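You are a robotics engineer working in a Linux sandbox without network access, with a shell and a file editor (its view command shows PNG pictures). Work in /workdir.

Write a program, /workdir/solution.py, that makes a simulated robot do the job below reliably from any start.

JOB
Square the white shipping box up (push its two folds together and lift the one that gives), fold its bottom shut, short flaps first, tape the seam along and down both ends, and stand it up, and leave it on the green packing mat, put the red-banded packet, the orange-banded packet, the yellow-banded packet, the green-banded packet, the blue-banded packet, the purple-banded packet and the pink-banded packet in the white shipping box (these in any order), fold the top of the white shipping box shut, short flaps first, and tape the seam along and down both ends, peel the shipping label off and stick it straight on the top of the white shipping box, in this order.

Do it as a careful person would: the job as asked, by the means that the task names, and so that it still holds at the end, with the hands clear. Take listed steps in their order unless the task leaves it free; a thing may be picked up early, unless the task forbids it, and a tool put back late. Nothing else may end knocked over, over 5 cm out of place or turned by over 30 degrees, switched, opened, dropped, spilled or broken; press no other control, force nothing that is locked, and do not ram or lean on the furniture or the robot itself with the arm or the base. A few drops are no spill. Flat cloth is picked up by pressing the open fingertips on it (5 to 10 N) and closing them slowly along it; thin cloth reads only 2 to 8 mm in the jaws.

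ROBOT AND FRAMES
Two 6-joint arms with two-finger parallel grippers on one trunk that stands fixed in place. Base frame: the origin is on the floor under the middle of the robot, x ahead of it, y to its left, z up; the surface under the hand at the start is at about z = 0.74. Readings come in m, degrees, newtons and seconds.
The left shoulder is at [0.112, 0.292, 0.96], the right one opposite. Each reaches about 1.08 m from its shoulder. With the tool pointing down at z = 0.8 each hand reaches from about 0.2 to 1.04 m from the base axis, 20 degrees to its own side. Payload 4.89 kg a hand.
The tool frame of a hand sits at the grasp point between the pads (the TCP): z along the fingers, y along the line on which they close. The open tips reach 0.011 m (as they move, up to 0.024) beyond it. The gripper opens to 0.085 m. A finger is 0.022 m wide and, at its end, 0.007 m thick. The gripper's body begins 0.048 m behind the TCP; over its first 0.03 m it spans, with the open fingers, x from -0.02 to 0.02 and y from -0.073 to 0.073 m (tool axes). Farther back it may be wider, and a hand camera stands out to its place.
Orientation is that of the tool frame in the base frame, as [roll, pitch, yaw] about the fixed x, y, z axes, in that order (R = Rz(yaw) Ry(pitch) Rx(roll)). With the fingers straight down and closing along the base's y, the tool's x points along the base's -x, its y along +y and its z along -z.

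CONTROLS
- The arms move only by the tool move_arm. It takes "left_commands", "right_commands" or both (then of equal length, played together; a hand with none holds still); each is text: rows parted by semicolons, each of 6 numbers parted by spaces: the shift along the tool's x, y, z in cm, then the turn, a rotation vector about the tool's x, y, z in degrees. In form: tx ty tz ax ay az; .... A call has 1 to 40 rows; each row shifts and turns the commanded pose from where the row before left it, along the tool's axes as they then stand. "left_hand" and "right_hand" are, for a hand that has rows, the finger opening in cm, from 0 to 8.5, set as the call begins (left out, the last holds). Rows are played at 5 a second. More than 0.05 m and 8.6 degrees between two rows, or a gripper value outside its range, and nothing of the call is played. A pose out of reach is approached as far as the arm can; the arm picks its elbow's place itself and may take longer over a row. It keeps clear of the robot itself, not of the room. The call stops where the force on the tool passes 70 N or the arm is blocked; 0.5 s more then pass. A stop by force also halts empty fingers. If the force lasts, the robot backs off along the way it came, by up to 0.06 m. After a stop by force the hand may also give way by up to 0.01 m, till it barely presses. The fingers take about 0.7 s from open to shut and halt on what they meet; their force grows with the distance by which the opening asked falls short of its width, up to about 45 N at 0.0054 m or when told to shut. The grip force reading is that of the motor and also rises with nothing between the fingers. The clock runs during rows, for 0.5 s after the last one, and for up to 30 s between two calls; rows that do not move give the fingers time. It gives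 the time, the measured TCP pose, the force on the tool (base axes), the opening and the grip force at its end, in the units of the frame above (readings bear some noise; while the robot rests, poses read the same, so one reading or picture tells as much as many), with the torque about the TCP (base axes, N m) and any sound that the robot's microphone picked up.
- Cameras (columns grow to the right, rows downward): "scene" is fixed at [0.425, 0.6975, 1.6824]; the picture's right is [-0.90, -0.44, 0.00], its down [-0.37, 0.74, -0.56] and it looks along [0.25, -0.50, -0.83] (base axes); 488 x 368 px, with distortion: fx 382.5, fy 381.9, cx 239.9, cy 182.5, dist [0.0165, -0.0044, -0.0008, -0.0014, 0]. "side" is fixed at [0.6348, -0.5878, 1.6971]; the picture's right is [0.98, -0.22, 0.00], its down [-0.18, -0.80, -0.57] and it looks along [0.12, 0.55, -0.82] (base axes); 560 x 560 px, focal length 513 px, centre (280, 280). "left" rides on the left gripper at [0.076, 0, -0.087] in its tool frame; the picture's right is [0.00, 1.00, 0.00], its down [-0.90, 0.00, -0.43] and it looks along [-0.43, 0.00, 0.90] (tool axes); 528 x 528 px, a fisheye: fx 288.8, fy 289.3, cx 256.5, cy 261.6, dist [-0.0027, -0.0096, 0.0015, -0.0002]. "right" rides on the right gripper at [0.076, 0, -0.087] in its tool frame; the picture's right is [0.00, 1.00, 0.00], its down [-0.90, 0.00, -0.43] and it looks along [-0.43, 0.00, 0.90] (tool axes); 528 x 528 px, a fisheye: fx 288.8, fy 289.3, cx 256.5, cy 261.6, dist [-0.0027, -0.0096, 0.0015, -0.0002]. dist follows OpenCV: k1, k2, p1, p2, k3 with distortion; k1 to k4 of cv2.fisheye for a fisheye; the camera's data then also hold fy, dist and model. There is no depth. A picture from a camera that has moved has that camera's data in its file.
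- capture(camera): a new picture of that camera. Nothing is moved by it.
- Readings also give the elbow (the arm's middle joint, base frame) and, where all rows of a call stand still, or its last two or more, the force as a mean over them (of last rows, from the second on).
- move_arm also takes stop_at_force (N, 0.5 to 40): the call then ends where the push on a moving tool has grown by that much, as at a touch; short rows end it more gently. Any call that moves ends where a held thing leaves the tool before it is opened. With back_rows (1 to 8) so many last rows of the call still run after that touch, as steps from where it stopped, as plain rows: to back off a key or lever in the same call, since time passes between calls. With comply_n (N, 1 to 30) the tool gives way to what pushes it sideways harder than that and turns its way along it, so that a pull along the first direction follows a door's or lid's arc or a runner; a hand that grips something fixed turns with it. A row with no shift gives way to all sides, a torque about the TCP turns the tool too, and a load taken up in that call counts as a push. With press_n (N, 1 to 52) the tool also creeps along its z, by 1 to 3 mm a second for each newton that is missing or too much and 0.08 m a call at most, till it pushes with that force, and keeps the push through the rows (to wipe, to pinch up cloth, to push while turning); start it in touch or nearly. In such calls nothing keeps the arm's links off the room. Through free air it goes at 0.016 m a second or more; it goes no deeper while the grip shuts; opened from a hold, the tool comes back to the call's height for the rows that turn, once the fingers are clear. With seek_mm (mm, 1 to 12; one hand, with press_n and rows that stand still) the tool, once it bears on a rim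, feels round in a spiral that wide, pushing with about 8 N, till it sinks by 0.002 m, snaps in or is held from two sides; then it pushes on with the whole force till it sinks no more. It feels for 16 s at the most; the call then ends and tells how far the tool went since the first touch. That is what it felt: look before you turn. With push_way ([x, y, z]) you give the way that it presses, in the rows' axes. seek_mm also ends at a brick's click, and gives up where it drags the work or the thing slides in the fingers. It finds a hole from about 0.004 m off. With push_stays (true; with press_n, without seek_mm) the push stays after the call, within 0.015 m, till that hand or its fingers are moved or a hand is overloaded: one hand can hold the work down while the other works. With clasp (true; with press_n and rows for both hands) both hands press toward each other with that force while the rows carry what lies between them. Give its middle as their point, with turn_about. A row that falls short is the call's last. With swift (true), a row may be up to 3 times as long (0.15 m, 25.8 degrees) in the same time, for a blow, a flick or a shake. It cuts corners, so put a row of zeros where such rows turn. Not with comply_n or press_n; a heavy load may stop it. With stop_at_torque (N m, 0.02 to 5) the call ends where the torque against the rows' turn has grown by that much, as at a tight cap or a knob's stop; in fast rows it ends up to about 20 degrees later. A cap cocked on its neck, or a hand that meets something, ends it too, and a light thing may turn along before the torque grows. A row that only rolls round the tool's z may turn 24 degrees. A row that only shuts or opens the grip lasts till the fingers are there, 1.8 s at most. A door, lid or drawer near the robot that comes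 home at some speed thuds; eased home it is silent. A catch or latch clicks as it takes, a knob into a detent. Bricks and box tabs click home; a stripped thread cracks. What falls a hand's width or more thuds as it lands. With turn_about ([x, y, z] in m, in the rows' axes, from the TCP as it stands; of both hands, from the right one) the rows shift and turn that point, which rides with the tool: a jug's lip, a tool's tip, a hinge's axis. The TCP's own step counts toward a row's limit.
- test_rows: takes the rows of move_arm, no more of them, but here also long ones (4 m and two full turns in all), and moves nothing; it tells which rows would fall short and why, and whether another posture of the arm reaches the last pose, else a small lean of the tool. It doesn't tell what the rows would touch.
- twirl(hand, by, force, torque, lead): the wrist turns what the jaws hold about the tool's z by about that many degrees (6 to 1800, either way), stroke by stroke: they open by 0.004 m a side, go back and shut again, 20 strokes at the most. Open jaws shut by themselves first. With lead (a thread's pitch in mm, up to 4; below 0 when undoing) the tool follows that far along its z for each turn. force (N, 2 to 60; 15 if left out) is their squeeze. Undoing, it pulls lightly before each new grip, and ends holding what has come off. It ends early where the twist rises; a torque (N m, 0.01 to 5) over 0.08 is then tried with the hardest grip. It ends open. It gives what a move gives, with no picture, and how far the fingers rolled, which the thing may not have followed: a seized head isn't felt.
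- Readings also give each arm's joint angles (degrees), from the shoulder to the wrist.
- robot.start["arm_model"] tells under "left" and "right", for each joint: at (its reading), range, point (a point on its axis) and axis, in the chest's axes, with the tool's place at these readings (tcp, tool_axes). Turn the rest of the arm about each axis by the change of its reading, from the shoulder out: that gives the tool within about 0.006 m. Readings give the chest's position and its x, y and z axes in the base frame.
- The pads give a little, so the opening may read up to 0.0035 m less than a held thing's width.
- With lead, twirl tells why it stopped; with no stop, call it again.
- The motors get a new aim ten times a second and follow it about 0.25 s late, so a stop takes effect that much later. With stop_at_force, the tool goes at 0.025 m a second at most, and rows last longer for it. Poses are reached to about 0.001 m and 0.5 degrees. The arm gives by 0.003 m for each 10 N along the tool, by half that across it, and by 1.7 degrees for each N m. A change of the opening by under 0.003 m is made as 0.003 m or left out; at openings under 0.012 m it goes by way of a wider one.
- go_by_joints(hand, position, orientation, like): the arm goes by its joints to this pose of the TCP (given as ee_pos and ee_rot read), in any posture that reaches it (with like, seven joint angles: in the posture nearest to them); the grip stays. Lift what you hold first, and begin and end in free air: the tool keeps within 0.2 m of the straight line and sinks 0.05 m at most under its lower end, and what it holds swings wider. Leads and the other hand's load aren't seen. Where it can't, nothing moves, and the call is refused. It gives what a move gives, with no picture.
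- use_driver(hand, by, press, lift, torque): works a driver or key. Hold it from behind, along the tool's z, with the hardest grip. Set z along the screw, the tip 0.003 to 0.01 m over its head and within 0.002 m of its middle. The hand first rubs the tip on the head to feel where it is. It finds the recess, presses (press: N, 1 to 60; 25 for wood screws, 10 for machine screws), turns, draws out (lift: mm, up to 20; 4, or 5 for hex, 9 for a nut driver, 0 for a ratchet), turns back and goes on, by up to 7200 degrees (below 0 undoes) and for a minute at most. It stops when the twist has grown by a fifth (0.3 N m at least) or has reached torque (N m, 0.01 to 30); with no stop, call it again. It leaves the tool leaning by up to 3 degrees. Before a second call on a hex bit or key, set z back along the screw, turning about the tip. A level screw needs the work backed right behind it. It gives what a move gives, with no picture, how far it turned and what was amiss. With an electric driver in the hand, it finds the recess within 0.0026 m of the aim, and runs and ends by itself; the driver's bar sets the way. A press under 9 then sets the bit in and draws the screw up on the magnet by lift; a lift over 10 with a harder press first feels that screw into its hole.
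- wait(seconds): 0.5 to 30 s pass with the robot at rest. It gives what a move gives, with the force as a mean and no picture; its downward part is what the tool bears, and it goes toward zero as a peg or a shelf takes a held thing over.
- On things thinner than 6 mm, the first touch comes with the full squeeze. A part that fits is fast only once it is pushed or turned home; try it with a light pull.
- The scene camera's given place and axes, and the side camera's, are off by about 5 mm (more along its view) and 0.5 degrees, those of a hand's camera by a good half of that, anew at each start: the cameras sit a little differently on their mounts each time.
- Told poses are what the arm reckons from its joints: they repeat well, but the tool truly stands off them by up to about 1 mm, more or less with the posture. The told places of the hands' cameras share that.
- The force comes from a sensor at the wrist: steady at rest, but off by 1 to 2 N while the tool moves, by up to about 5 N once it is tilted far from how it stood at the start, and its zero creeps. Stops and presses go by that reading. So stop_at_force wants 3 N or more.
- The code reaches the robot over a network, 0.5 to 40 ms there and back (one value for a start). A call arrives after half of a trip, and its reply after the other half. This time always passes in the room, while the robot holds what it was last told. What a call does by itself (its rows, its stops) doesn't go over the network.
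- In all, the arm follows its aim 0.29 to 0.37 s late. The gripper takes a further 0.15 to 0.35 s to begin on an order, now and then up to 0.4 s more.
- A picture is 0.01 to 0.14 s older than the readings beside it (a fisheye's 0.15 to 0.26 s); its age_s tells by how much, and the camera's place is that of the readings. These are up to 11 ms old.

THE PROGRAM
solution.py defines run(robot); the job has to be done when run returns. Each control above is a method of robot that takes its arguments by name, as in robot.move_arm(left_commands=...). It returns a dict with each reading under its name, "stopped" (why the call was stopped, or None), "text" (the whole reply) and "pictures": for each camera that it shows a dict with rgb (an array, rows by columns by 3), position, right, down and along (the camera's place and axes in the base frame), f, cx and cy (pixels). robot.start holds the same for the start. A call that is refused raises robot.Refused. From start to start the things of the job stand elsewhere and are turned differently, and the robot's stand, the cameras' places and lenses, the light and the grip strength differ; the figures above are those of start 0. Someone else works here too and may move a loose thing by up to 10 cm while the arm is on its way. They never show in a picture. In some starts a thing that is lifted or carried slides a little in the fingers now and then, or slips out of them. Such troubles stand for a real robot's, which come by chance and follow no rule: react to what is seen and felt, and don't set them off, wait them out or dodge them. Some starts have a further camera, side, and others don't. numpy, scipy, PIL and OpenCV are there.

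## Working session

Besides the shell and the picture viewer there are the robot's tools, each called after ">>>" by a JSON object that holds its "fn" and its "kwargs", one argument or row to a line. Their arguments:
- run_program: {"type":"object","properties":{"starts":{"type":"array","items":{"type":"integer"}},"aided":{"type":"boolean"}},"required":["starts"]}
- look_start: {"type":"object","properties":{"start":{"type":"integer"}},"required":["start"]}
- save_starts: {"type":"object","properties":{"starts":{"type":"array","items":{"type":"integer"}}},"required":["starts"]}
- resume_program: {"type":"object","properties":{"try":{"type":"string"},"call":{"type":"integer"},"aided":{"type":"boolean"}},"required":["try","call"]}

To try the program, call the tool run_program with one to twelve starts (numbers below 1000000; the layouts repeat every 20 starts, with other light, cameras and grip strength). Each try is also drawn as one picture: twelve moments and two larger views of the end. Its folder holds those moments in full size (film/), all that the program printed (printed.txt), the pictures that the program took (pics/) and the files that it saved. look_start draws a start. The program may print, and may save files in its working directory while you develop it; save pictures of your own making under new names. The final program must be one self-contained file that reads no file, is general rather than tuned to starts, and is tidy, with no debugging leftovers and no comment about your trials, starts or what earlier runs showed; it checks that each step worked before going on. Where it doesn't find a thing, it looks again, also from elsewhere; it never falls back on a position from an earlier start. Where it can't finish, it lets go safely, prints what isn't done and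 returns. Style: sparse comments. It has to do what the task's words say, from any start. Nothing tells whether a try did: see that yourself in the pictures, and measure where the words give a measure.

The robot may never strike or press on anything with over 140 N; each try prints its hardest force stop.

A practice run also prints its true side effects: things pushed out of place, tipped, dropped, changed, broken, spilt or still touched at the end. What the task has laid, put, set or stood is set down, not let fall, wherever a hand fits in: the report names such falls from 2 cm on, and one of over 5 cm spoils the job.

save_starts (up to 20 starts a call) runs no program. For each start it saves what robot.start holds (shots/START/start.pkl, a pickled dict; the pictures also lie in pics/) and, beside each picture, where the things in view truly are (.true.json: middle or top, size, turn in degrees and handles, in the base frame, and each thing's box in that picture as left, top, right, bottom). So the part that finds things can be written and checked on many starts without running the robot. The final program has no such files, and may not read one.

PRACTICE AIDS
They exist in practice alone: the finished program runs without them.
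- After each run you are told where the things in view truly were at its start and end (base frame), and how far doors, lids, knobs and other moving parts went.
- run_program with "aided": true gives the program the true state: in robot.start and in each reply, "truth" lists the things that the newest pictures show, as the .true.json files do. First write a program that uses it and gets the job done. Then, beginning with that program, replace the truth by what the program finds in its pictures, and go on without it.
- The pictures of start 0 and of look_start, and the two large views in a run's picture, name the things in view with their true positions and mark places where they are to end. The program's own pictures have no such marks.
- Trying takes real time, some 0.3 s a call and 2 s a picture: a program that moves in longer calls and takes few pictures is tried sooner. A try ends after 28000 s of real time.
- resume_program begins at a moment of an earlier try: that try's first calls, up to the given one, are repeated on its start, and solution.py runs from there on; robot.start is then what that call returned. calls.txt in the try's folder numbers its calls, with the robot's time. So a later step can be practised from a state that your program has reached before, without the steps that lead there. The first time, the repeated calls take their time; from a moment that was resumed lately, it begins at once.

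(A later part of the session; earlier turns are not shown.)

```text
truly, at the start (base frame, m): green packing mat top [0.698, 0.05, 0.74], turned 90.0 degrees; red-banded packet middle [0.575, 0.431, 0.75], turned -38.0 degrees; white shipping box inside top [0.645, 0.135, 0.828], turned -90.0 degrees; orange-banded packet middle [0.839, 0.448, 0.75], turned 159.0 degrees; yellow-banded packet middle [0.748, 0.345, 0.75], turned -89.0 degrees; green-banded packet middle [0.826, 0.345, 0.75], turned -93.0 degrees; blue-banded packet middle [0.58, 0.542, 0.75], turned 157.0 degrees; purple-banded packet middle [0.709, 0.473, 0.75], turned -91.0 degrees; pink-banded packet middle [0.839, 0.542, 0.75], turned 163.0 degrees; shipping label middle [0.748, -0.415, 0.815], turned -90.0 degrees; white shipping box back bottom flap middle [0.596, -0.035, 0.752], turned to 0.0 degrees (shut 90.0, open 0.0); white shipping box back wall middle [0.69, -0.035, 0.752], turned to 178.0 degrees (shut 90.0, open 0.0); white shipping box front bottom flap middle [0.596, 0.135, 0.742], turned to 0.0 degrees (shut 90.0, open 0.0); white shipping box left bottom flap middle [0.6, 0.18, 0.749], turned to 0.0 degrees (shut 90.0, open 0.0); white shipping box back top flap middle [0.784, -0.035, 0.752], turned to 0.0 degrees (shut 90.0, open 0.0); white shipping box left wall middle [0.69, 0.18, 0.749], turned to 2.0 degrees (shut 90.0, open 0.0)
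truly, at the end (base frame, m): white shipping box middle [0.739, 0.049, 0.792], turned -91.0 degrees; green packing mat top [0.698, 0.05, 0.74], turned 90.0 degrees; red-banded packet middle [0.708, 0.101, 0.757], turned 90.0 degrees; white shipping box inside top [0.653, 0.05, 0.748], turned -91.0 degrees; orange-banded packet middle [0.648, 0.049, 0.778], turned -90.0 degrees; yellow-banded packet middle [0.59, -0.005, 0.757], turned -90.0 degrees; green-banded packet middle [0.647, 0.099, 0.757], turned -90.0 degrees; blue-banded packet middle [0.704, -0.006, 0.757], turned 90.0 degrees; purple-banded packet middle [0.59, 0.098, 0.757], turned -91.0 degrees; pink-banded packet middle [0.648, -0.006, 0.757], turned 90.0 degrees; shipping label middle [0.69, 0.052, 0.846], turned 0.0 degrees; white shipping box left top flap middle [0.654, 0.138, 0.839], turned to 89.9 degrees (shut 90.0, open 0.0); white shipping box left wall middle [0.654, 0.181, 0.792], turned to 89.4 degrees (shut 90.0, open 0.0); label feeder middle [0.771, -0.415, 0.777], turned -90.0 degrees; blue tape gun middle [0.706, -0.265, 0.769], turned 9.0 degrees
truly, parts that move: white shipping box back bottom flap turns from 90 (shut) to 0 (open) degrees: 0 at the start, 0 to 90.3 on the way, 90.1 at the end; white shipping box back wall turns from 90 (shut) to 0 (open) degrees: 178 at the start, 45 to 178 on the way, 90.6 at the end; white shipping box front bottom flap turns from 90 (shut) to 0 (open) degrees: 0 at the start, 0 to 90.3 on the way, 90 at the end; white shipping box left bottom flap turns from 90 (shut) to 0 (open) degrees: 0 at the start, 0 to 148 on the way, 89.7 at the end; white shipping box back top flap turns from 90 (shut) to 0 (open) degrees: 0 at the start, -1 to 90.3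 on the way, 90.1 at the end; white shipping box left wall turns from 90 (shut) to 0 (open) degrees: 2 at the start, 2 to 125.2 on the way, 89.4 at the end; white shipping box left top flap turns from 90 (shut) to 0 (open) degrees: 0 at the start, 0 to 144.4 on the way, 89.9 at the end; white shipping box front top flap turns from 90 (shut) to 0 (open) degrees: 0 at the start, 0 to 90.3 on the way, 90.1 at the end

start 6010: the program ran to its end; ended at 1155 s after 488 calls; force stops 0; side effects: none; picture: runs/072_start6010/film.png
truly, at the start (base frame, m): white shipping box middle [0.619, 0.08, 0.742], turned -70.0 degrees; green packing mat top [0.698, 0.0, 0.74], turned 90.0 degrees; red-banded packet middle [0.638, 0.314, 0.75], turned 2.0 degrees; white shipping box inside top [0.577, 0.065, 0.828], turned -70.0 degrees; orange-banded packet middle [0.939, 0.328, 0.75], turned 51.0 degrees; yellow-banded packet middle [0.753, 0.286, 0.75], turned -86.0 degrees; green-banded packet middle [0.844, 0.259, 0.75], turned -79.0 degrees; blue-banded packet middle [0.589, 0.41, 0.75], turned -60.0 degrees; purple-banded packet middle [0.709, 0.407, 0.75], turned -71.0 degrees; pink-banded packet middle [0.833, 0.377, 0.75], turned -90.0 degrees; shipping label middle [0.728, -0.491, 0.815], turned -82.0 degrees; white shipping box back wall middle [0.677, -0.079, 0.752], turned to 178.0 degrees (shut 90.0, open 0.0); white shipping box back bottom flap middle [0.589, -0.111, 0.752], turned to 0.0 degrees (shut 90.0, open 0.0); white shipping box right wall middle [0.693, -0.122, 0.745], turned to 2.0 degrees (shut 90.0, open 0.0); white shipping box right bottom flap middle [0.608, -0.152, 0.745], turned to -0.0 degrees (shut 90.0, open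 0.0); white shipping box back top flap middle [0.765, -0.047, 0.752], turned to 0.0 degrees (shut 90.0, open 0.0)
truly, at the end (base frame, m): white shipping box middle [0.742, 0.003, 0.792], turned -91.0 degrees; green packing mat top [0.698, 0.0, 0.74], turned 90.0 degrees; red-banded packet middle [0.704, -0.045, 0.757], turned -89.0 degrees; white shipping box inside top [0.655, 0.004, 0.748], turned -91.0 degrees; orange-banded packet middle [0.633, 0.001, 0.771], turned 90.0 degrees; yellow-banded packet middle [0.592, -0.048, 0.757], turned -90.0 degrees; green-banded packet middle [0.651, -0.047, 0.757], turned -91.0 degrees; blue-banded packet middle [0.71, 0.054, 0.757], turned 90.0 degrees; purple-banded packet middle [0.594, 0.055, 0.757], turned 90.0 degrees; pink-banded packet middle [0.65, 0.054, 0.757], turned -89.0 degrees; shipping label middle [0.69, 0.0, 0.845], turned 0.0 degrees; label feeder middle [0.751, -0.488, 0.777], turned -82.0 degrees
truly, parts that move: white shipping box back wall turns from 90 (shut) to 0 (open) degrees: 178 at the start, 45 to 178 on the way, 91.1 at the end; white shipping box back bottom flap turns from 90 (shut) to 0 (open) degrees: 0 at the start, 0 to 90.3 on the way, 90.2 at the end; white shipping box right wall turns from 90 (shut) to 0 (open) degrees: 2 at the start, 2 to 135 on the way, 88.9 at the end; white shipping box right bottom flap turns from 90 (shut) to 0 (open) degrees: -0 at the start, -0 to 145.4 on the way, 89.7 at the end; white shipping box back top flap turns from 90 (shut) to 0 (open) degrees: 0 at the start, -1.2 to 90.3 on the way, 90 at the end; white shipping box left top flap turns from 90 (shut) to 0 (open) degrees: 0 at the start, 0 to 144.4 on the way, 89.9 at the end; white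 shipping box front top flap turns from 90 (shut) to 0 (open) degrees: 0 at the start, 0 to 90.3 on the way, 90.2 at the end; white shipping box left wall turns from 90 (shut) to 0 (open) degrees: 2 at the start, 2 to 93.8 on the way, 88.9 at the end

start 7012: the program ran to its end; ended at 1209 s after 501 calls; force stops 0; side effects: none; picture: runs/072_start7012/film.png
truly, at the start (base frame, m): white shipping box middle [0.74, 0.135, 0.742], turned -90.0 degrees; green packing mat top [0.748, 0.05, 0.74], turned 90.0 degrees; red-banded packet middle [0.713, 0.349, 0.75], turned -7.0 degrees; white shipping box inside top [0.695, 0.135, 0.828], turned -90.0 degrees; orange-banded packet middle [0.948, 0.453, 0.75], turned -86.0 degrees; yellow-banded packet middle [0.875, 0.562, 0.75], turned -141.0 degrees; green-banded packet middle [0.606, 0.357, 0.75], turned 110.0 degrees; blue-banded packet middle [0.847, 0.443, 0.75], turned 93.0 degrees; purple-banded packet middle [0.759, 0.473, 0.75], turned -91.0 degrees; pink-banded packet middle [0.741, 0.57, 0.75], turned 167.0 degrees; shipping label middle [0.798, -0.415, 0.815], turned -90.0 degrees; white shipping box back bottom flap middle [0.646, -0.035, 0.752], turned to 0.0 degrees (shut 90.0, open 0.0); white shipping box right bottom flap middle [0.65, -0.08, 0.745], turned to -0.0 degrees (shut 90.0, open 0.0); white shipping box back wall middle [0.74, -0.035, 0.752], turned to 178.0 degrees (shut 90.0, open 0.0); white shipping box right wall middle [0.74, -0.08, 0.745], turned to 2.0 degrees (shut 90.0, open 0.0); white shipping box left bottom flap middle [0.65, 0.18, 0.749], turned to 0.0 degrees (shut 90.0, open 0.0)
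truly, at the end (base frame, m): white shipping box middle [0.795, 0.047, 0.792], turned -90.0 degrees; green packing mat top [0.748, 0.05, 0.74], turned 90.0 degrees; red-banded packet middle [0.759, -0.008, 0.757], turned -90.0 degrees; white shipping box inside top [0.708, 0.047, 0.748], turned -90.0 degrees; yellow-banded packet middle [0.703, -0.007, 0.757], turned 91.0 degrees; green-banded packet middle [0.757, 0.095, 0.757], turned -89.0 degrees; blue-banded packet middle [0.703, 0.095, 0.757], turned 90.0 degrees; purple-banded packet middle [0.651, -0.009, 0.757], turned 91.0 degrees; pink-banded packet middle [0.646, 0.093, 0.757], turned -89.0 degrees; shipping label middle [0.739, 0.045, 0.846], turned 0.0 degrees; white shipping box left top flap middle [0.709, 0.135, 0.839], turned to 89.9 degrees (shut 90.0, open 0.0)
truly, parts that move: white shipping box back bottom flap turns from 90 (shut) to 0 (open) degrees: 0 at the start, 0 to 90.3 on the way, 90.1 at the end; white shipping box right bottom flap turns from 90 (shut) to 0 (open) degrees: -0 at the start, -0 to 143.5 on the way, 89.7 at the end; white shipping box back wall turns from 90 (shut) to 0 (open) degrees: 178 at the start, 54.8 to 178 on the way, 91 at the end; white shipping box right wall turns from 90 (shut) to 0 (open) degrees: 2 at the start, 2 to 135 on the way, 89 at the end; white shipping box left bottom flap turns from 90 (shut) to 0 (open) degrees: 0 at the start, 0 to 147.3 on the way, 89.7 at the end; white shipping box left wall turns from 90 (shut) to 0 (open) degrees: 2 at the start, 2 to 93.6 on the way, 89 at the end; white shipping box front bottom flap turns from 90 (shut) to 0 (open) degrees: 0 at the start, 0 to 90.3 on the way, 90 at the end; white shipping box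 left top flap turns from 90 (shut) to 0 (open) degrees: 0 at the start, 0 to 141.4 on the way, 89.9 at the end

start 8013: the program ran to its end; ended at 1175 s after 478 calls; force stops 0; side effects: none; picture: runs/072_start8013/film.png
truly, at the start (base frame, m): green packing mat top [0.748, -0.05, 0.74], turned 90.0 degrees; red-banded packet middle [0.608, 0.237, 0.75], turned 21.0 degrees; white shipping box inside top [0.695, 0.035, 0.828], turned -90.0 degrees; orange-banded packet middle [0.733, 0.272, 0.75], turned 20.0 degrees; yellow-banded packet middle [0.94, 0.33, 0.75], turned 99.0 degrees; green-banded packet middle [0.93, 0.225, 0.75], turned 9.0 degrees; blue-banded packet middle [0.733, 0.388, 0.75], turned 126.0 degrees; purple-banded packet middle [0.587, 0.386, 0.75], turned 101.0 degrees; pink-banded packet middle [0.865, 0.381, 0.75], turned -75.0 degrees; shipping label middle [0.798, -0.515, 0.815], turned -90.0 degrees; white shipping box back bottom flap middle [0.646, -0.135, 0.752], turned to 0.0 degrees (shut 90.0, open 0.0); white shipping box right bottom flap middle [0.65, -0.18, 0.745], turned to -0.0 degrees (shut 90.0, open 0.0); white shipping box front bottom flap middle [0.646, 0.035, 0.742], turned to 0.0 degrees (shut 90.0, open 0.0); white shipping box left bottom flap middle [0.65, 0.08, 0.749], turned to 0.0 degrees (shut 90.0, open 0.0); white shipping box back wall middle [0.74, -0.135, 0.752], turned to 178.0 degrees (shut 90.0, open 0.0); white shipping box right wall middle [0.74, -0.18, 0.745], turned to 2.0 degrees (shut 90.0, open 0.0)
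truly, at the end (base frame, m): white shipping box middle [0.797, -0.05, 0.792], turned -90.0 degrees; green packing mat top [0.748, -0.05, 0.74], turned 90.0 degrees; red-banded packet middle [0.759, -0.101, 0.757], turned -89.0 degrees; white shipping box inside top [0.71, -0.05, 0.748], turned -90.0 degrees; orange-banded packet middle [0.647, -0.101, 0.757], turned -90.0 degrees; yellow-banded packet middle [0.707, -0.049, 0.778], turned -90.0 degrees; green-banded packet middle [0.705, -0.101, 0.757], turned -89.0 degrees; blue-banded packet middle [0.647, 0.001, 0.757], turned -91.0 degrees; purple-banded packet middle [0.764, 0.0, 0.757], turned 90.0 degrees; pink-banded packet middle [0.705, 0.001, 0.757], turned 91.0 degrees; shipping label middle [0.74, -0.054, 0.845], turned 1.0 degrees; white shipping box right top flap middle [0.709, -0.14, 0.839], turned to 89.9 degrees (shut 90.0, open 0.0); white shipping box right wall middle [0.709, -0.183, 0.792], turned to 89.2 degrees (shut 90.0, open 0.0)
truly, parts that move: white shipping box back bottom flap turns from 90 (shut) to 0 (open) degrees: 0 at the start, 0 to 90.3 on the way, 90.1 at the end; white shipping box right bottom flap turns from 90 (shut) to 0 (open) degrees: -0 at the start, -0 to 146 on the way, 89.7 at the end; white shipping box front bottom flap turns from 90 (shut) to 0 (open) degrees: 0 at the start, 0 to 90.3 on the way, 90 at the end; white shipping box left bottom flap turns from 90 (shut) to 0 (open) degrees: 0 at the start, 0 to 146 on the way, 89.7 at the end; white shipping box back wall turns from 90 (shut) to 0 (open) degrees: 178 at the start, 45 to 178 on the way, 90.8 at the end; white shipping box right wall turns from 90 (shut) to 0 (open) degrees: 2 at the start,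 2 to 135 on the way, 89.2 at the end; white shipping box left wall turns from 90 (shut) to 0 (open) degrees: 2 at the start, 2 to 126.1 on the way, 89.2 at the end; white shipping box left top flap turns from 90 (shut) to 0 (open) degrees: 0 at the start, 0 to 144 on the way, 89.9 at the end

start 9015: the program ran to its end; ended at 1226 s after 491 calls; force stops 0; side effects: none; picture: runs/072_start9015/film.png
truly, at the start (base frame, m): white shipping box middle [0.681, 0.081, 0.742], turned -92.0 degrees; green packing mat top [0.748, 0.0, 0.74], turned 90.0 degrees; red-banded packet middle [0.621, 0.285, 0.75], turned 26.0 degrees; white shipping box inside top [0.636, 0.083, 0.828], turned -92.0 degrees; orange-banded packet middle [0.989, 0.447, 0.75], turned -18.0 degrees; yellow-banded packet middle [0.739, 0.281, 0.75], turned -35.0 degrees; green-banded packet middle [0.87, 0.275, 0.75], turned -90.0 degrees; blue-banded packet middle [0.778, 0.395, 0.75], turned -109.0 degrees; purple-banded packet middle [0.671, 0.422, 0.75], turned 37.0 degrees; pink-banded packet middle [0.974, 0.333, 0.75], turned -131.0 degrees; shipping label middle [0.78, -0.482, 0.815], turned -69.0 degrees; white shipping box back wall middle [0.675, -0.089, 0.752], turned to 178.0 degrees (shut 90.0, open 0.0); white shipping box back bottom flap middle [0.581, -0.086, 0.752], turned to 0.0 degrees (shut 90.0, open 0.0); white shipping box right wall middle [0.673, -0.134, 0.745], turned to 2.0 degrees (shut 90.0, open 0.0); white shipping box right bottom flap middle [0.583, -0.131, 0.745], turned to -0.0 degrees (shut 90.0, open 0.0); white shipping box back top flap middle [0.769, -0.092, 0.752], turned to 0.0 degrees (shut 90.0, open 0.0)
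truly, at the end (base frame, m): white shipping box middle [0.793, 0.001, 0.792], turned -91.0 degrees; green packing mat top [0.748, 0.0, 0.74], turned 90.0 degrees; white shipping box inside top [0.706, 0.002, 0.748], turned -91.0 degrees; orange-banded packet middle [0.703, -0.002, 0.778], turned 91.0 degrees; purple-banded packet middle [0.754, -0.05, 0.757], turned -90.0 degrees; pink-banded packet middle [0.703, -0.052, 0.757], turned 89.0 degrees; shipping label middle [0.739, -0.002, 0.845], turned 0.0 degrees; blue tape gun middle [0.723, -0.29, 0.769], turned 5.0 degrees
truly, parts that move: white shipping box back wall turns from 90 (shut) to 0 (open) degrees: 178 at the start, 45 to 178 on the way, 91.3 at the end; white shipping box back bottom flap turns from 90 (shut) to 0 (open) degrees: 0 at the start, 0 to 90.3 on the way, 90.1 at the end; white shipping box right wall turns from 90 (shut) to 0 (open) degrees: 2 at the start, 2 to 135 on the way, 88.7 at the end; white shipping box right bottom flap turns from 90 (shut) to 0 (open) degrees: -0 at the start, -0 to 144.7 on the way, 89.7 at the end; white shipping box back top flap turns from 90 (shut) to 0 (open) degrees: 0 at the start, -1.3 to 90.3 on the way, 90.1 at the end; white shipping box left wall turns from 90 (shut) to 0 (open) degrees: 2 at the start, 2 to 125.1 on the way, 88.7 at the end; white shipping box left top flap turns from 90 (shut) to 0 (open) degrees: 0 at the start, 0 to 143.7 on the way, 89.9 at the end; white shipping box left bottom flap turns from 90 (shut) to 0 (open) degrees: 0 at the start, 0 to 147.1 on the way, 89.7 at the end

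start 12347: the program ran to its end; ended at 1257 s after 507 calls; force stops 0; side effects: none; picture: runs/072_start12347/film.png
truly, at the start (base frame, m): white shipping box middle [0.84, 0.135, 0.742], turned -90.0 degrees; green packing mat top [0.848, 0.05, 0.74], turned 90.0 degrees; red-banded packet middle [0.726, 0.326, 0.75], turned 92.0 degrees; white shipping box inside top [0.795, 0.135, 0.828], turned -90.0 degrees; orange-banded packet middle [1.066, 0.378, 0.75], turned -76.0 degrees; yellow-banded packet middle [0.88, 0.377, 0.75], turned 124.0 degrees; green-banded packet middle [0.976, 0.345, 0.75], turned -93.0 degrees; blue-banded packet middle [0.729, 0.519, 0.75], turned 65.0 degrees; purple-banded packet middle [0.794, 0.337, 0.75], turned 83.0 degrees; pink-banded packet middle [0.867, 0.498, 0.75], turned -163.0 degrees; shipping label middle [0.898, -0.415, 0.815], turned -90.0 degrees; white shipping box back bottom flap middle [0.746, -0.035, 0.752], turned to 0.0 degrees (shut 90.0, open 0.0); white shipping box right bottom flap middle [0.75, -0.08, 0.745], turned to -0.0 degrees (shut 90.0, open 0.0); white shipping box back wall middle [0.84, -0.035, 0.752], turned to 178.0 degrees (shut 90.0, open 0.0); white shipping box right wall middle [0.84, -0.08, 0.745], turned to 2.0 degrees (shut 90.0, open 0.0); white shipping box front bottom flap middle [0.746, 0.135, 0.742], turned to 0.0 degrees (shut 90.0, open 0.0)
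truly, at the end (base frame, m): white shipping box middle [0.895, 0.045, 0.792], turned -91.0 degrees; green packing mat top [0.848, 0.05, 0.74], turned 90.0 degrees; red-banded packet middle [0.863, 0.087, 0.757], turned 88.0 degrees; white shipping box inside top [0.809, 0.045, 0.748], turned -91.0 degrees; orange-banded packet middle [0.807, 0.034, 0.778], turned -89.0 degrees; yellow-banded packet middle [0.803, 0.085, 0.757], turned -89.0 degrees; green-banded packet middle [0.805, -0.008, 0.757], turned 90.0 degrees; blue-banded packet middle [0.859, -0.007, 0.757], turned -89.0 degrees; pink-banded packet middle [0.752, -0.01, 0.757], turned 90.0 degrees; shipping label middle [0.841, 0.038, 0.846], turned 0.0 degrees
truly, parts that move: white shipping box back bottom flap turns from 90 (shut) to 0 (open) degrees: 0 at the start, 0 to 90.3 on the way, 90.1 at the end; white shipping box right bottom flap turns from 90 (shut) to 0 (open) degrees: -0 at the start, -0 to 142.8 on the way, 89.7 at the end; white shipping box back wall turns from 90 (shut) to 0 (open) degrees: 178 at the start, 56.7 to 178 on the way, 90.6 at the end; white shipping box right wall turns from 90 (shut) to 0 (open) degrees: 2 at the start, 2 to 135 on the way, 89.4 at the end; white shipping box front bottom flap turns from 90 (shut) to 0 (open) degrees: 0 at the start, 0 to 90.3 on the way, 90 at the end; white shipping box left bottom flap turns from 90 (shut) to 0 (open) degrees: 0 at the start, 0 to 147.1 on the way, 89.7 at the end; white shipping box left wall turns from 90 (shut) to 0 (open) degrees: 2 at the start, 2 to 123.3 on the way, 89.4 at the end; white shipping box left top flap turns from 90 (shut) to 0 (open) degrees: 0 at the start, 0 to 140.5 on the way, 89.9 at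 the end

start 23458: the program ran to its end; ended at 1238 s after 511 calls; force stops 0; side effects: none; picture: runs/072_start23458/film.png
truly, at the start (base frame, m): white shipping box middle [0.628, 0.161, 0.742], turned -77.0 degrees; green packing mat top [0.698, 0.1, 0.74], turned 90.0 degrees; red-banded packet middle [0.696, 0.409, 0.75], turned -76.0 degrees; white shipping box inside top [0.585, 0.151, 0.828], turned -77.0 degrees; orange-banded packet middle [0.592, 0.36, 0.75], turned 149.0 degrees; yellow-banded packet middle [0.811, 0.599, 0.75], turned -73.0 degrees; green-banded packet middle [0.877, 0.443, 0.75], turned 119.0 degrees; blue-banded packet middle [0.666, 0.627, 0.75], turned 9.0 degrees; purple-banded packet middle [0.594, 0.482, 0.75], turned 117.0 degrees; pink-banded packet middle [0.764, 0.506, 0.75], turned 4.0 degrees; shipping label middle [0.669, -0.412, 0.815], turned -119.0 degrees; white shipping box back bottom flap middle [0.576, -0.026, 0.752], turned to 0.0 degrees (shut 90.0, open 0.0); white shipping box back wall middle [0.668, -0.004, 0.752], turned to 178.0 degrees (shut 90.0, open 0.0); white shipping box front bottom flap middle [0.537, 0.139, 0.742], turned to 0.0 degrees (shut 90.0, open 0.0); white shipping box left bottom flap middle [0.531, 0.184, 0.749], turned to 0.0 degrees (shut 90.0, open 0.0); white shipping box back top flap middle [0.759, 0.017, 0.752], turned to 0.0 degrees (shut 90.0, open 0.0)
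truly, at the end (base frame, m): white shipping box middle [0.743, 0.097, 0.792], turned -90.0 degrees; red-banded packet middle [0.593, 0.045, 0.757], turned -91.0 degrees; orange-banded packet middle [0.705, 0.146, 0.757], turned -89.0 degrees; yellow-banded packet middle [0.651, 0.037, 0.757], turned 90.0 degrees; green-banded packet middle [0.669, 0.091, 0.771], turned -89.0 degrees; blue-banded packet middle [0.6, 0.146, 0.757], turned 90.0 degrees; purple-banded packet middle [0.711, 0.036, 0.757], turned 89.0 degrees; pink-banded packet middle [0.652, 0.144, 0.757], turned 91.0 degrees; shipping label middle [0.683, 0.093, 0.846], turned 0.0 degrees; label feeder middle [0.689, -0.424, 0.777], turned -119.0 degrees; white shipping box left top flap middle [0.657, 0.186, 0.839], turned to 89.9 degrees (shut 90.0, open 0.0); white shipping box left wall middle [0.657, 0.229, 0.792], turned to 89.5 degrees (shut 90.0, open 0.0); white shipping box back top flap middle [0.612, 0.097, 0.843], turned to 90.1 degrees (shut 90.0, open 0.0)
truly, parts that move: white shipping box back bottom flap turns from 90 (shut) to 0 (open) degrees: 0 at the start, 0 to 90.3 on the way, 90.1 at the end; white shipping box back wall turns from 90 (shut) to 0 (open) degrees: 178 at the start, 45 to 178 on the way, 90.4 at the end; white shipping box front bottom flap turns from 90 (shut) to 0 (open) degrees: 0 at the start, 0 to 90.3 on the way, 90 at the end; white shipping box left bottom flap turns from 90 (shut) to 0 (open) degrees: 0 at the start, 0 to 148.4 on the way, 89.7 at the end; white shipping box back top flap turns from 90 (shut) to 0 (open) degrees: 0 at the start, -1.5 to 90.3 on the way, 90.1 at the end; white shipping box left top flap turns from 90 (shut) to 0 (open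) degrees: 0 at the start, 0 to 139.6 on the way, 89.9 at the end; white shipping box front top flap turns from 90 (shut) to 0 (open) degrees: 0 at the start, 0 to 90.3 on the way, 90.2 at the end; white shipping box left wall turns from 90 (shut) to 0 (open) degrees: 2 at the start, 2 to 124.8 on the way, 89.5 at the end

start 34568: the program ran to its end; ended at 1203 s after 492 calls; force stops 0; side effects: none; picture: runs/072_start34568/film.png
truly, at the start (base frame, m): white shipping box middle [0.675, -0.026, 0.742], turned -88.0 degrees; green packing mat top [0.698, -0.1, 0.74], turned 90.0 degrees; red-banded packet middle [0.592, 0.195, 0.75], turned -87.0 degrees; white shipping box inside top [0.63, -0.027, 0.828], turned -88.0 degrees; orange-banded packet middle [0.712, 0.182, 0.75], turned 105.0 degrees; yellow-banded packet middle [0.827, 0.169, 0.75], turned 32.0 degrees; green-banded packet middle [0.904, 0.288, 0.75], turned 121.0 degrees; blue-banded packet middle [0.601, 0.379, 0.75], turned -35.0 degrees; purple-banded packet middle [0.784, 0.335, 0.75], turned 53.0 degrees; pink-banded packet middle [0.523, 0.208, 0.75], turned -91.0 degrees; shipping label middle [0.629, -0.594, 0.815], turned -89.0 degrees; white shipping box back wall middle [0.681, -0.196, 0.752], turned to 178.0 degrees (shut 90.0, open 0.0); white shipping box back bottom flap middle [0.587, -0.199, 0.752], turned to 0.0 degrees (shut 90.0, open 0.0); white shipping box back top flap middle [0.775, -0.192, 0.752], turned to 0.0 degrees (shut 90.0, open 0.0); blue tape gun middle [0.72, -0.412, 0.769], turned 4.0 degrees; white shipping box front bottom flap middle [0.581, -0.029, 0.742], turned to 0.0 degrees (shut 90.0, open 0.0)
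truly, at the end (base frame, m): white shipping box middle [0.741, -0.1, 0.792], turned -91.0 degrees; green packing mat top [0.698, -0.1, 0.74], turned 90.0 degrees; red-banded packet middle [0.703, -0.152, 0.757], turned -90.0 degrees; white shipping box inside top [0.654, -0.099, 0.748], turned -91.0 degrees; orange-banded packet middle [0.597, -0.152, 0.757], turned 89.0 degrees; yellow-banded packet middle [0.648, -0.151, 0.757], turned -90.0 degrees; purple-banded packet middle [0.65, -0.055, 0.757], turned 91.0 degrees; pink-banded packet middle [0.709, -0.054, 0.757], turned 89.0 degrees; shipping label middle [0.689, -0.095, 0.845], turned -1.0 degrees; white shipping box right top flap middle [0.652, -0.189, 0.839], turned to 89.9 degrees (shut 90.0, open 0.0); white shipping box right wall middle [0.652, -0.232, 0.792], turned to 88.7 degrees (shut 90.0, open 0.0); label feeder middle [0.652, -0.593, 0.777], turned -89.0 degrees; blue tape gun middle [0.718, -0.416, 0.769], turned 3.0 degrees; white shipping box back top flap middle [0.61, -0.102, 0.843], turned to 90.0 degrees (shut 90.0, open 0.0)
truly, parts that move: white shipping box back wall turns from 90 (shut) to 0 (open) degrees: 178 at the start, 45 to 178 on the way, 91.3 at the end; white shipping box back bottom flap turns from 90 (shut) to 0 (open) degrees: 0 at the start, 0 to 90.3 on the way, 90.1 at the end; white shipping box back top flap turns from 90 (shut) to 0 (open) degrees: 0 at the start, 0 to 90.3 on the way, 90 at the end; white shipping box front bottom flap turns from 90 (shut) to 0 (open) degrees: 0 at the start, 0 to 90.3 on the way, 90 at the end; white shipping box left wall turns from 90 (shut) to 0 (open) degrees: 2 at the start, 2 to 125 on the way, 88.7 at the end; white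 shipping box left top flap turns from 90 (shut) to 0 (open) degrees: 0 at the start, 0 to 142.6 on the way, 89.9 at the end; white shipping box left bottom flap turns from 90 (shut) to 0 (open) degrees: 0 at the start, 0 to 146.5 on the way, 89.7 at the end; white shipping box right wall turns from 90 (shut) to 0 (open) degrees: 2 at the start, 2 to 135 on the way, 88.7 at the end

start 45677: the program ran to its end; ended at 1178 s after 480 calls; force stops 0; side effects: none; picture: runs/072_start45677/film.png
truly, at the start (base frame, m): white shipping box middle [0.674, -0.003, 0.742], turned -86.0 degrees; green packing mat top [0.748, -0.1, 0.74], turned 90.0 degrees; red-banded packet middle [0.92, 0.196, 0.75], turned 160.0 degrees; white shipping box inside top [0.63, -0.007, 0.828], turned -86.0 degrees; orange-banded packet middle [0.705, 0.194, 0.75], turned 140.0 degrees; yellow-banded packet middle [0.805, 0.199, 0.75], turned -92.0 degrees; green-banded packet middle [0.938, 0.305, 0.75], turned -147.0 degrees; blue-banded packet middle [0.656, 0.305, 0.75], turned 94.0 degrees; purple-banded packet middle [0.743, 0.35, 0.75], turned 95.0 degrees; pink-banded packet middle [0.834, 0.357, 0.75], turned -95.0 degrees; shipping label middle [0.821, -0.577, 0.815], turned -126.0 degrees; white shipping box back bottom flap middle [0.593, -0.18, 0.752], turned to 0.0 degrees (shut 90.0, open 0.0); white shipping box front bottom flap middle [0.58, -0.011, 0.742], turned to 0.0 degrees (shut 90.0, open 0.0); white shipping box left bottom flap middle [0.581, 0.035, 0.749], turned to 0.0 degrees (shut 90.0, open 0.0); white shipping box right bottom flap middle [0.601, -0.225, 0.745], turned to -0.0 degrees (shut 90.0, open 0.0); white shipping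 box back wall middle [0.687, -0.173, 0.752], turned to 178.0 degrees (shut 90.0, open 0.0)
truly, at the end (base frame, m): white shipping box middle [0.794, -0.101, 0.792], turned -91.0 degrees; green packing mat top [0.748, -0.1, 0.74], turned 90.0 degrees; red-banded packet middle [0.702, -0.15, 0.757], turned 90.0 degrees; white shipping box inside top [0.707, -0.1, 0.748], turned -91.0 degrees; orange-banded packet middle [0.761, -0.149, 0.757], turned 89.0 degrees; yellow-banded packet middle [0.643, -0.15, 0.757], turned -91.0 degrees; green-banded packet middle [0.705, -0.098, 0.778], turned -90.0 degrees; blue-banded packet middle [0.756, -0.048, 0.757], turned -90.0 degrees; purple-banded packet middle [0.649, -0.046, 0.757], turned 89.0 degrees; pink-banded packet middle [0.701, -0.046, 0.757], turned -90.0 degrees; shipping label middle [0.744, -0.099, 0.845], turned 0.0 degrees; white shipping box right top flap middle [0.705, -0.189, 0.839], turned to 89.9 degrees (shut 90.0, open 0.0); white shipping box right wall middle [0.705, -0.233, 0.792], turned to 89.2 degrees (shut 90.0, open 0.0); blue tape gun middle [0.727, -0.402, 0.769], turned -4.0 degrees; white shipping box back top flap middle [0.663, -0.101, 0.843], turned to 90.1 degrees (shut 90.0, open 0.0)
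truly, parts that move: white shipping box back bottom flap turns from 90 (shut) to 0 (open) degrees: 0 at the start, 0 to 90.3 on the way, 90.1 at the end; white shipping box front bottom flap turns from 90 (shut) to 0 (open) degrees: 0 at the start, 0 to 90.3 on the way, 90 at the end; white shipping box left bottom flap turns from 90 (shut) to 0 (open) degrees: 0 at the start, 0 to 146.3 on the way, 89.7 at the end; white shipping box right bottom flap turns from 90 (shut) to 0 (open) degrees: -0 at the start, -0 to 146.6 on the way, 89.7 at the end; white shipping box back wall turns from 90 (shut) to 0 (open) degrees: 178 at the start, 55.5 to 178 on the way, 90.8 at the end; white shipping box back top flap turns from 90 (shut) to 0 (open) degrees: 0 at the start, 0 to 90.3 on the way, 90.1 at the end; white shipping box right wall turns from 90 (shut) to 0 (open) degrees: 2 at the start, 2 to 134.9 on the way, 89.2 at the end; white shipping box left wall turns from 90 (shut) to 0 (open) degrees: 2 at the start, 2 to 93.2 on the way, 89.2 at the end
```

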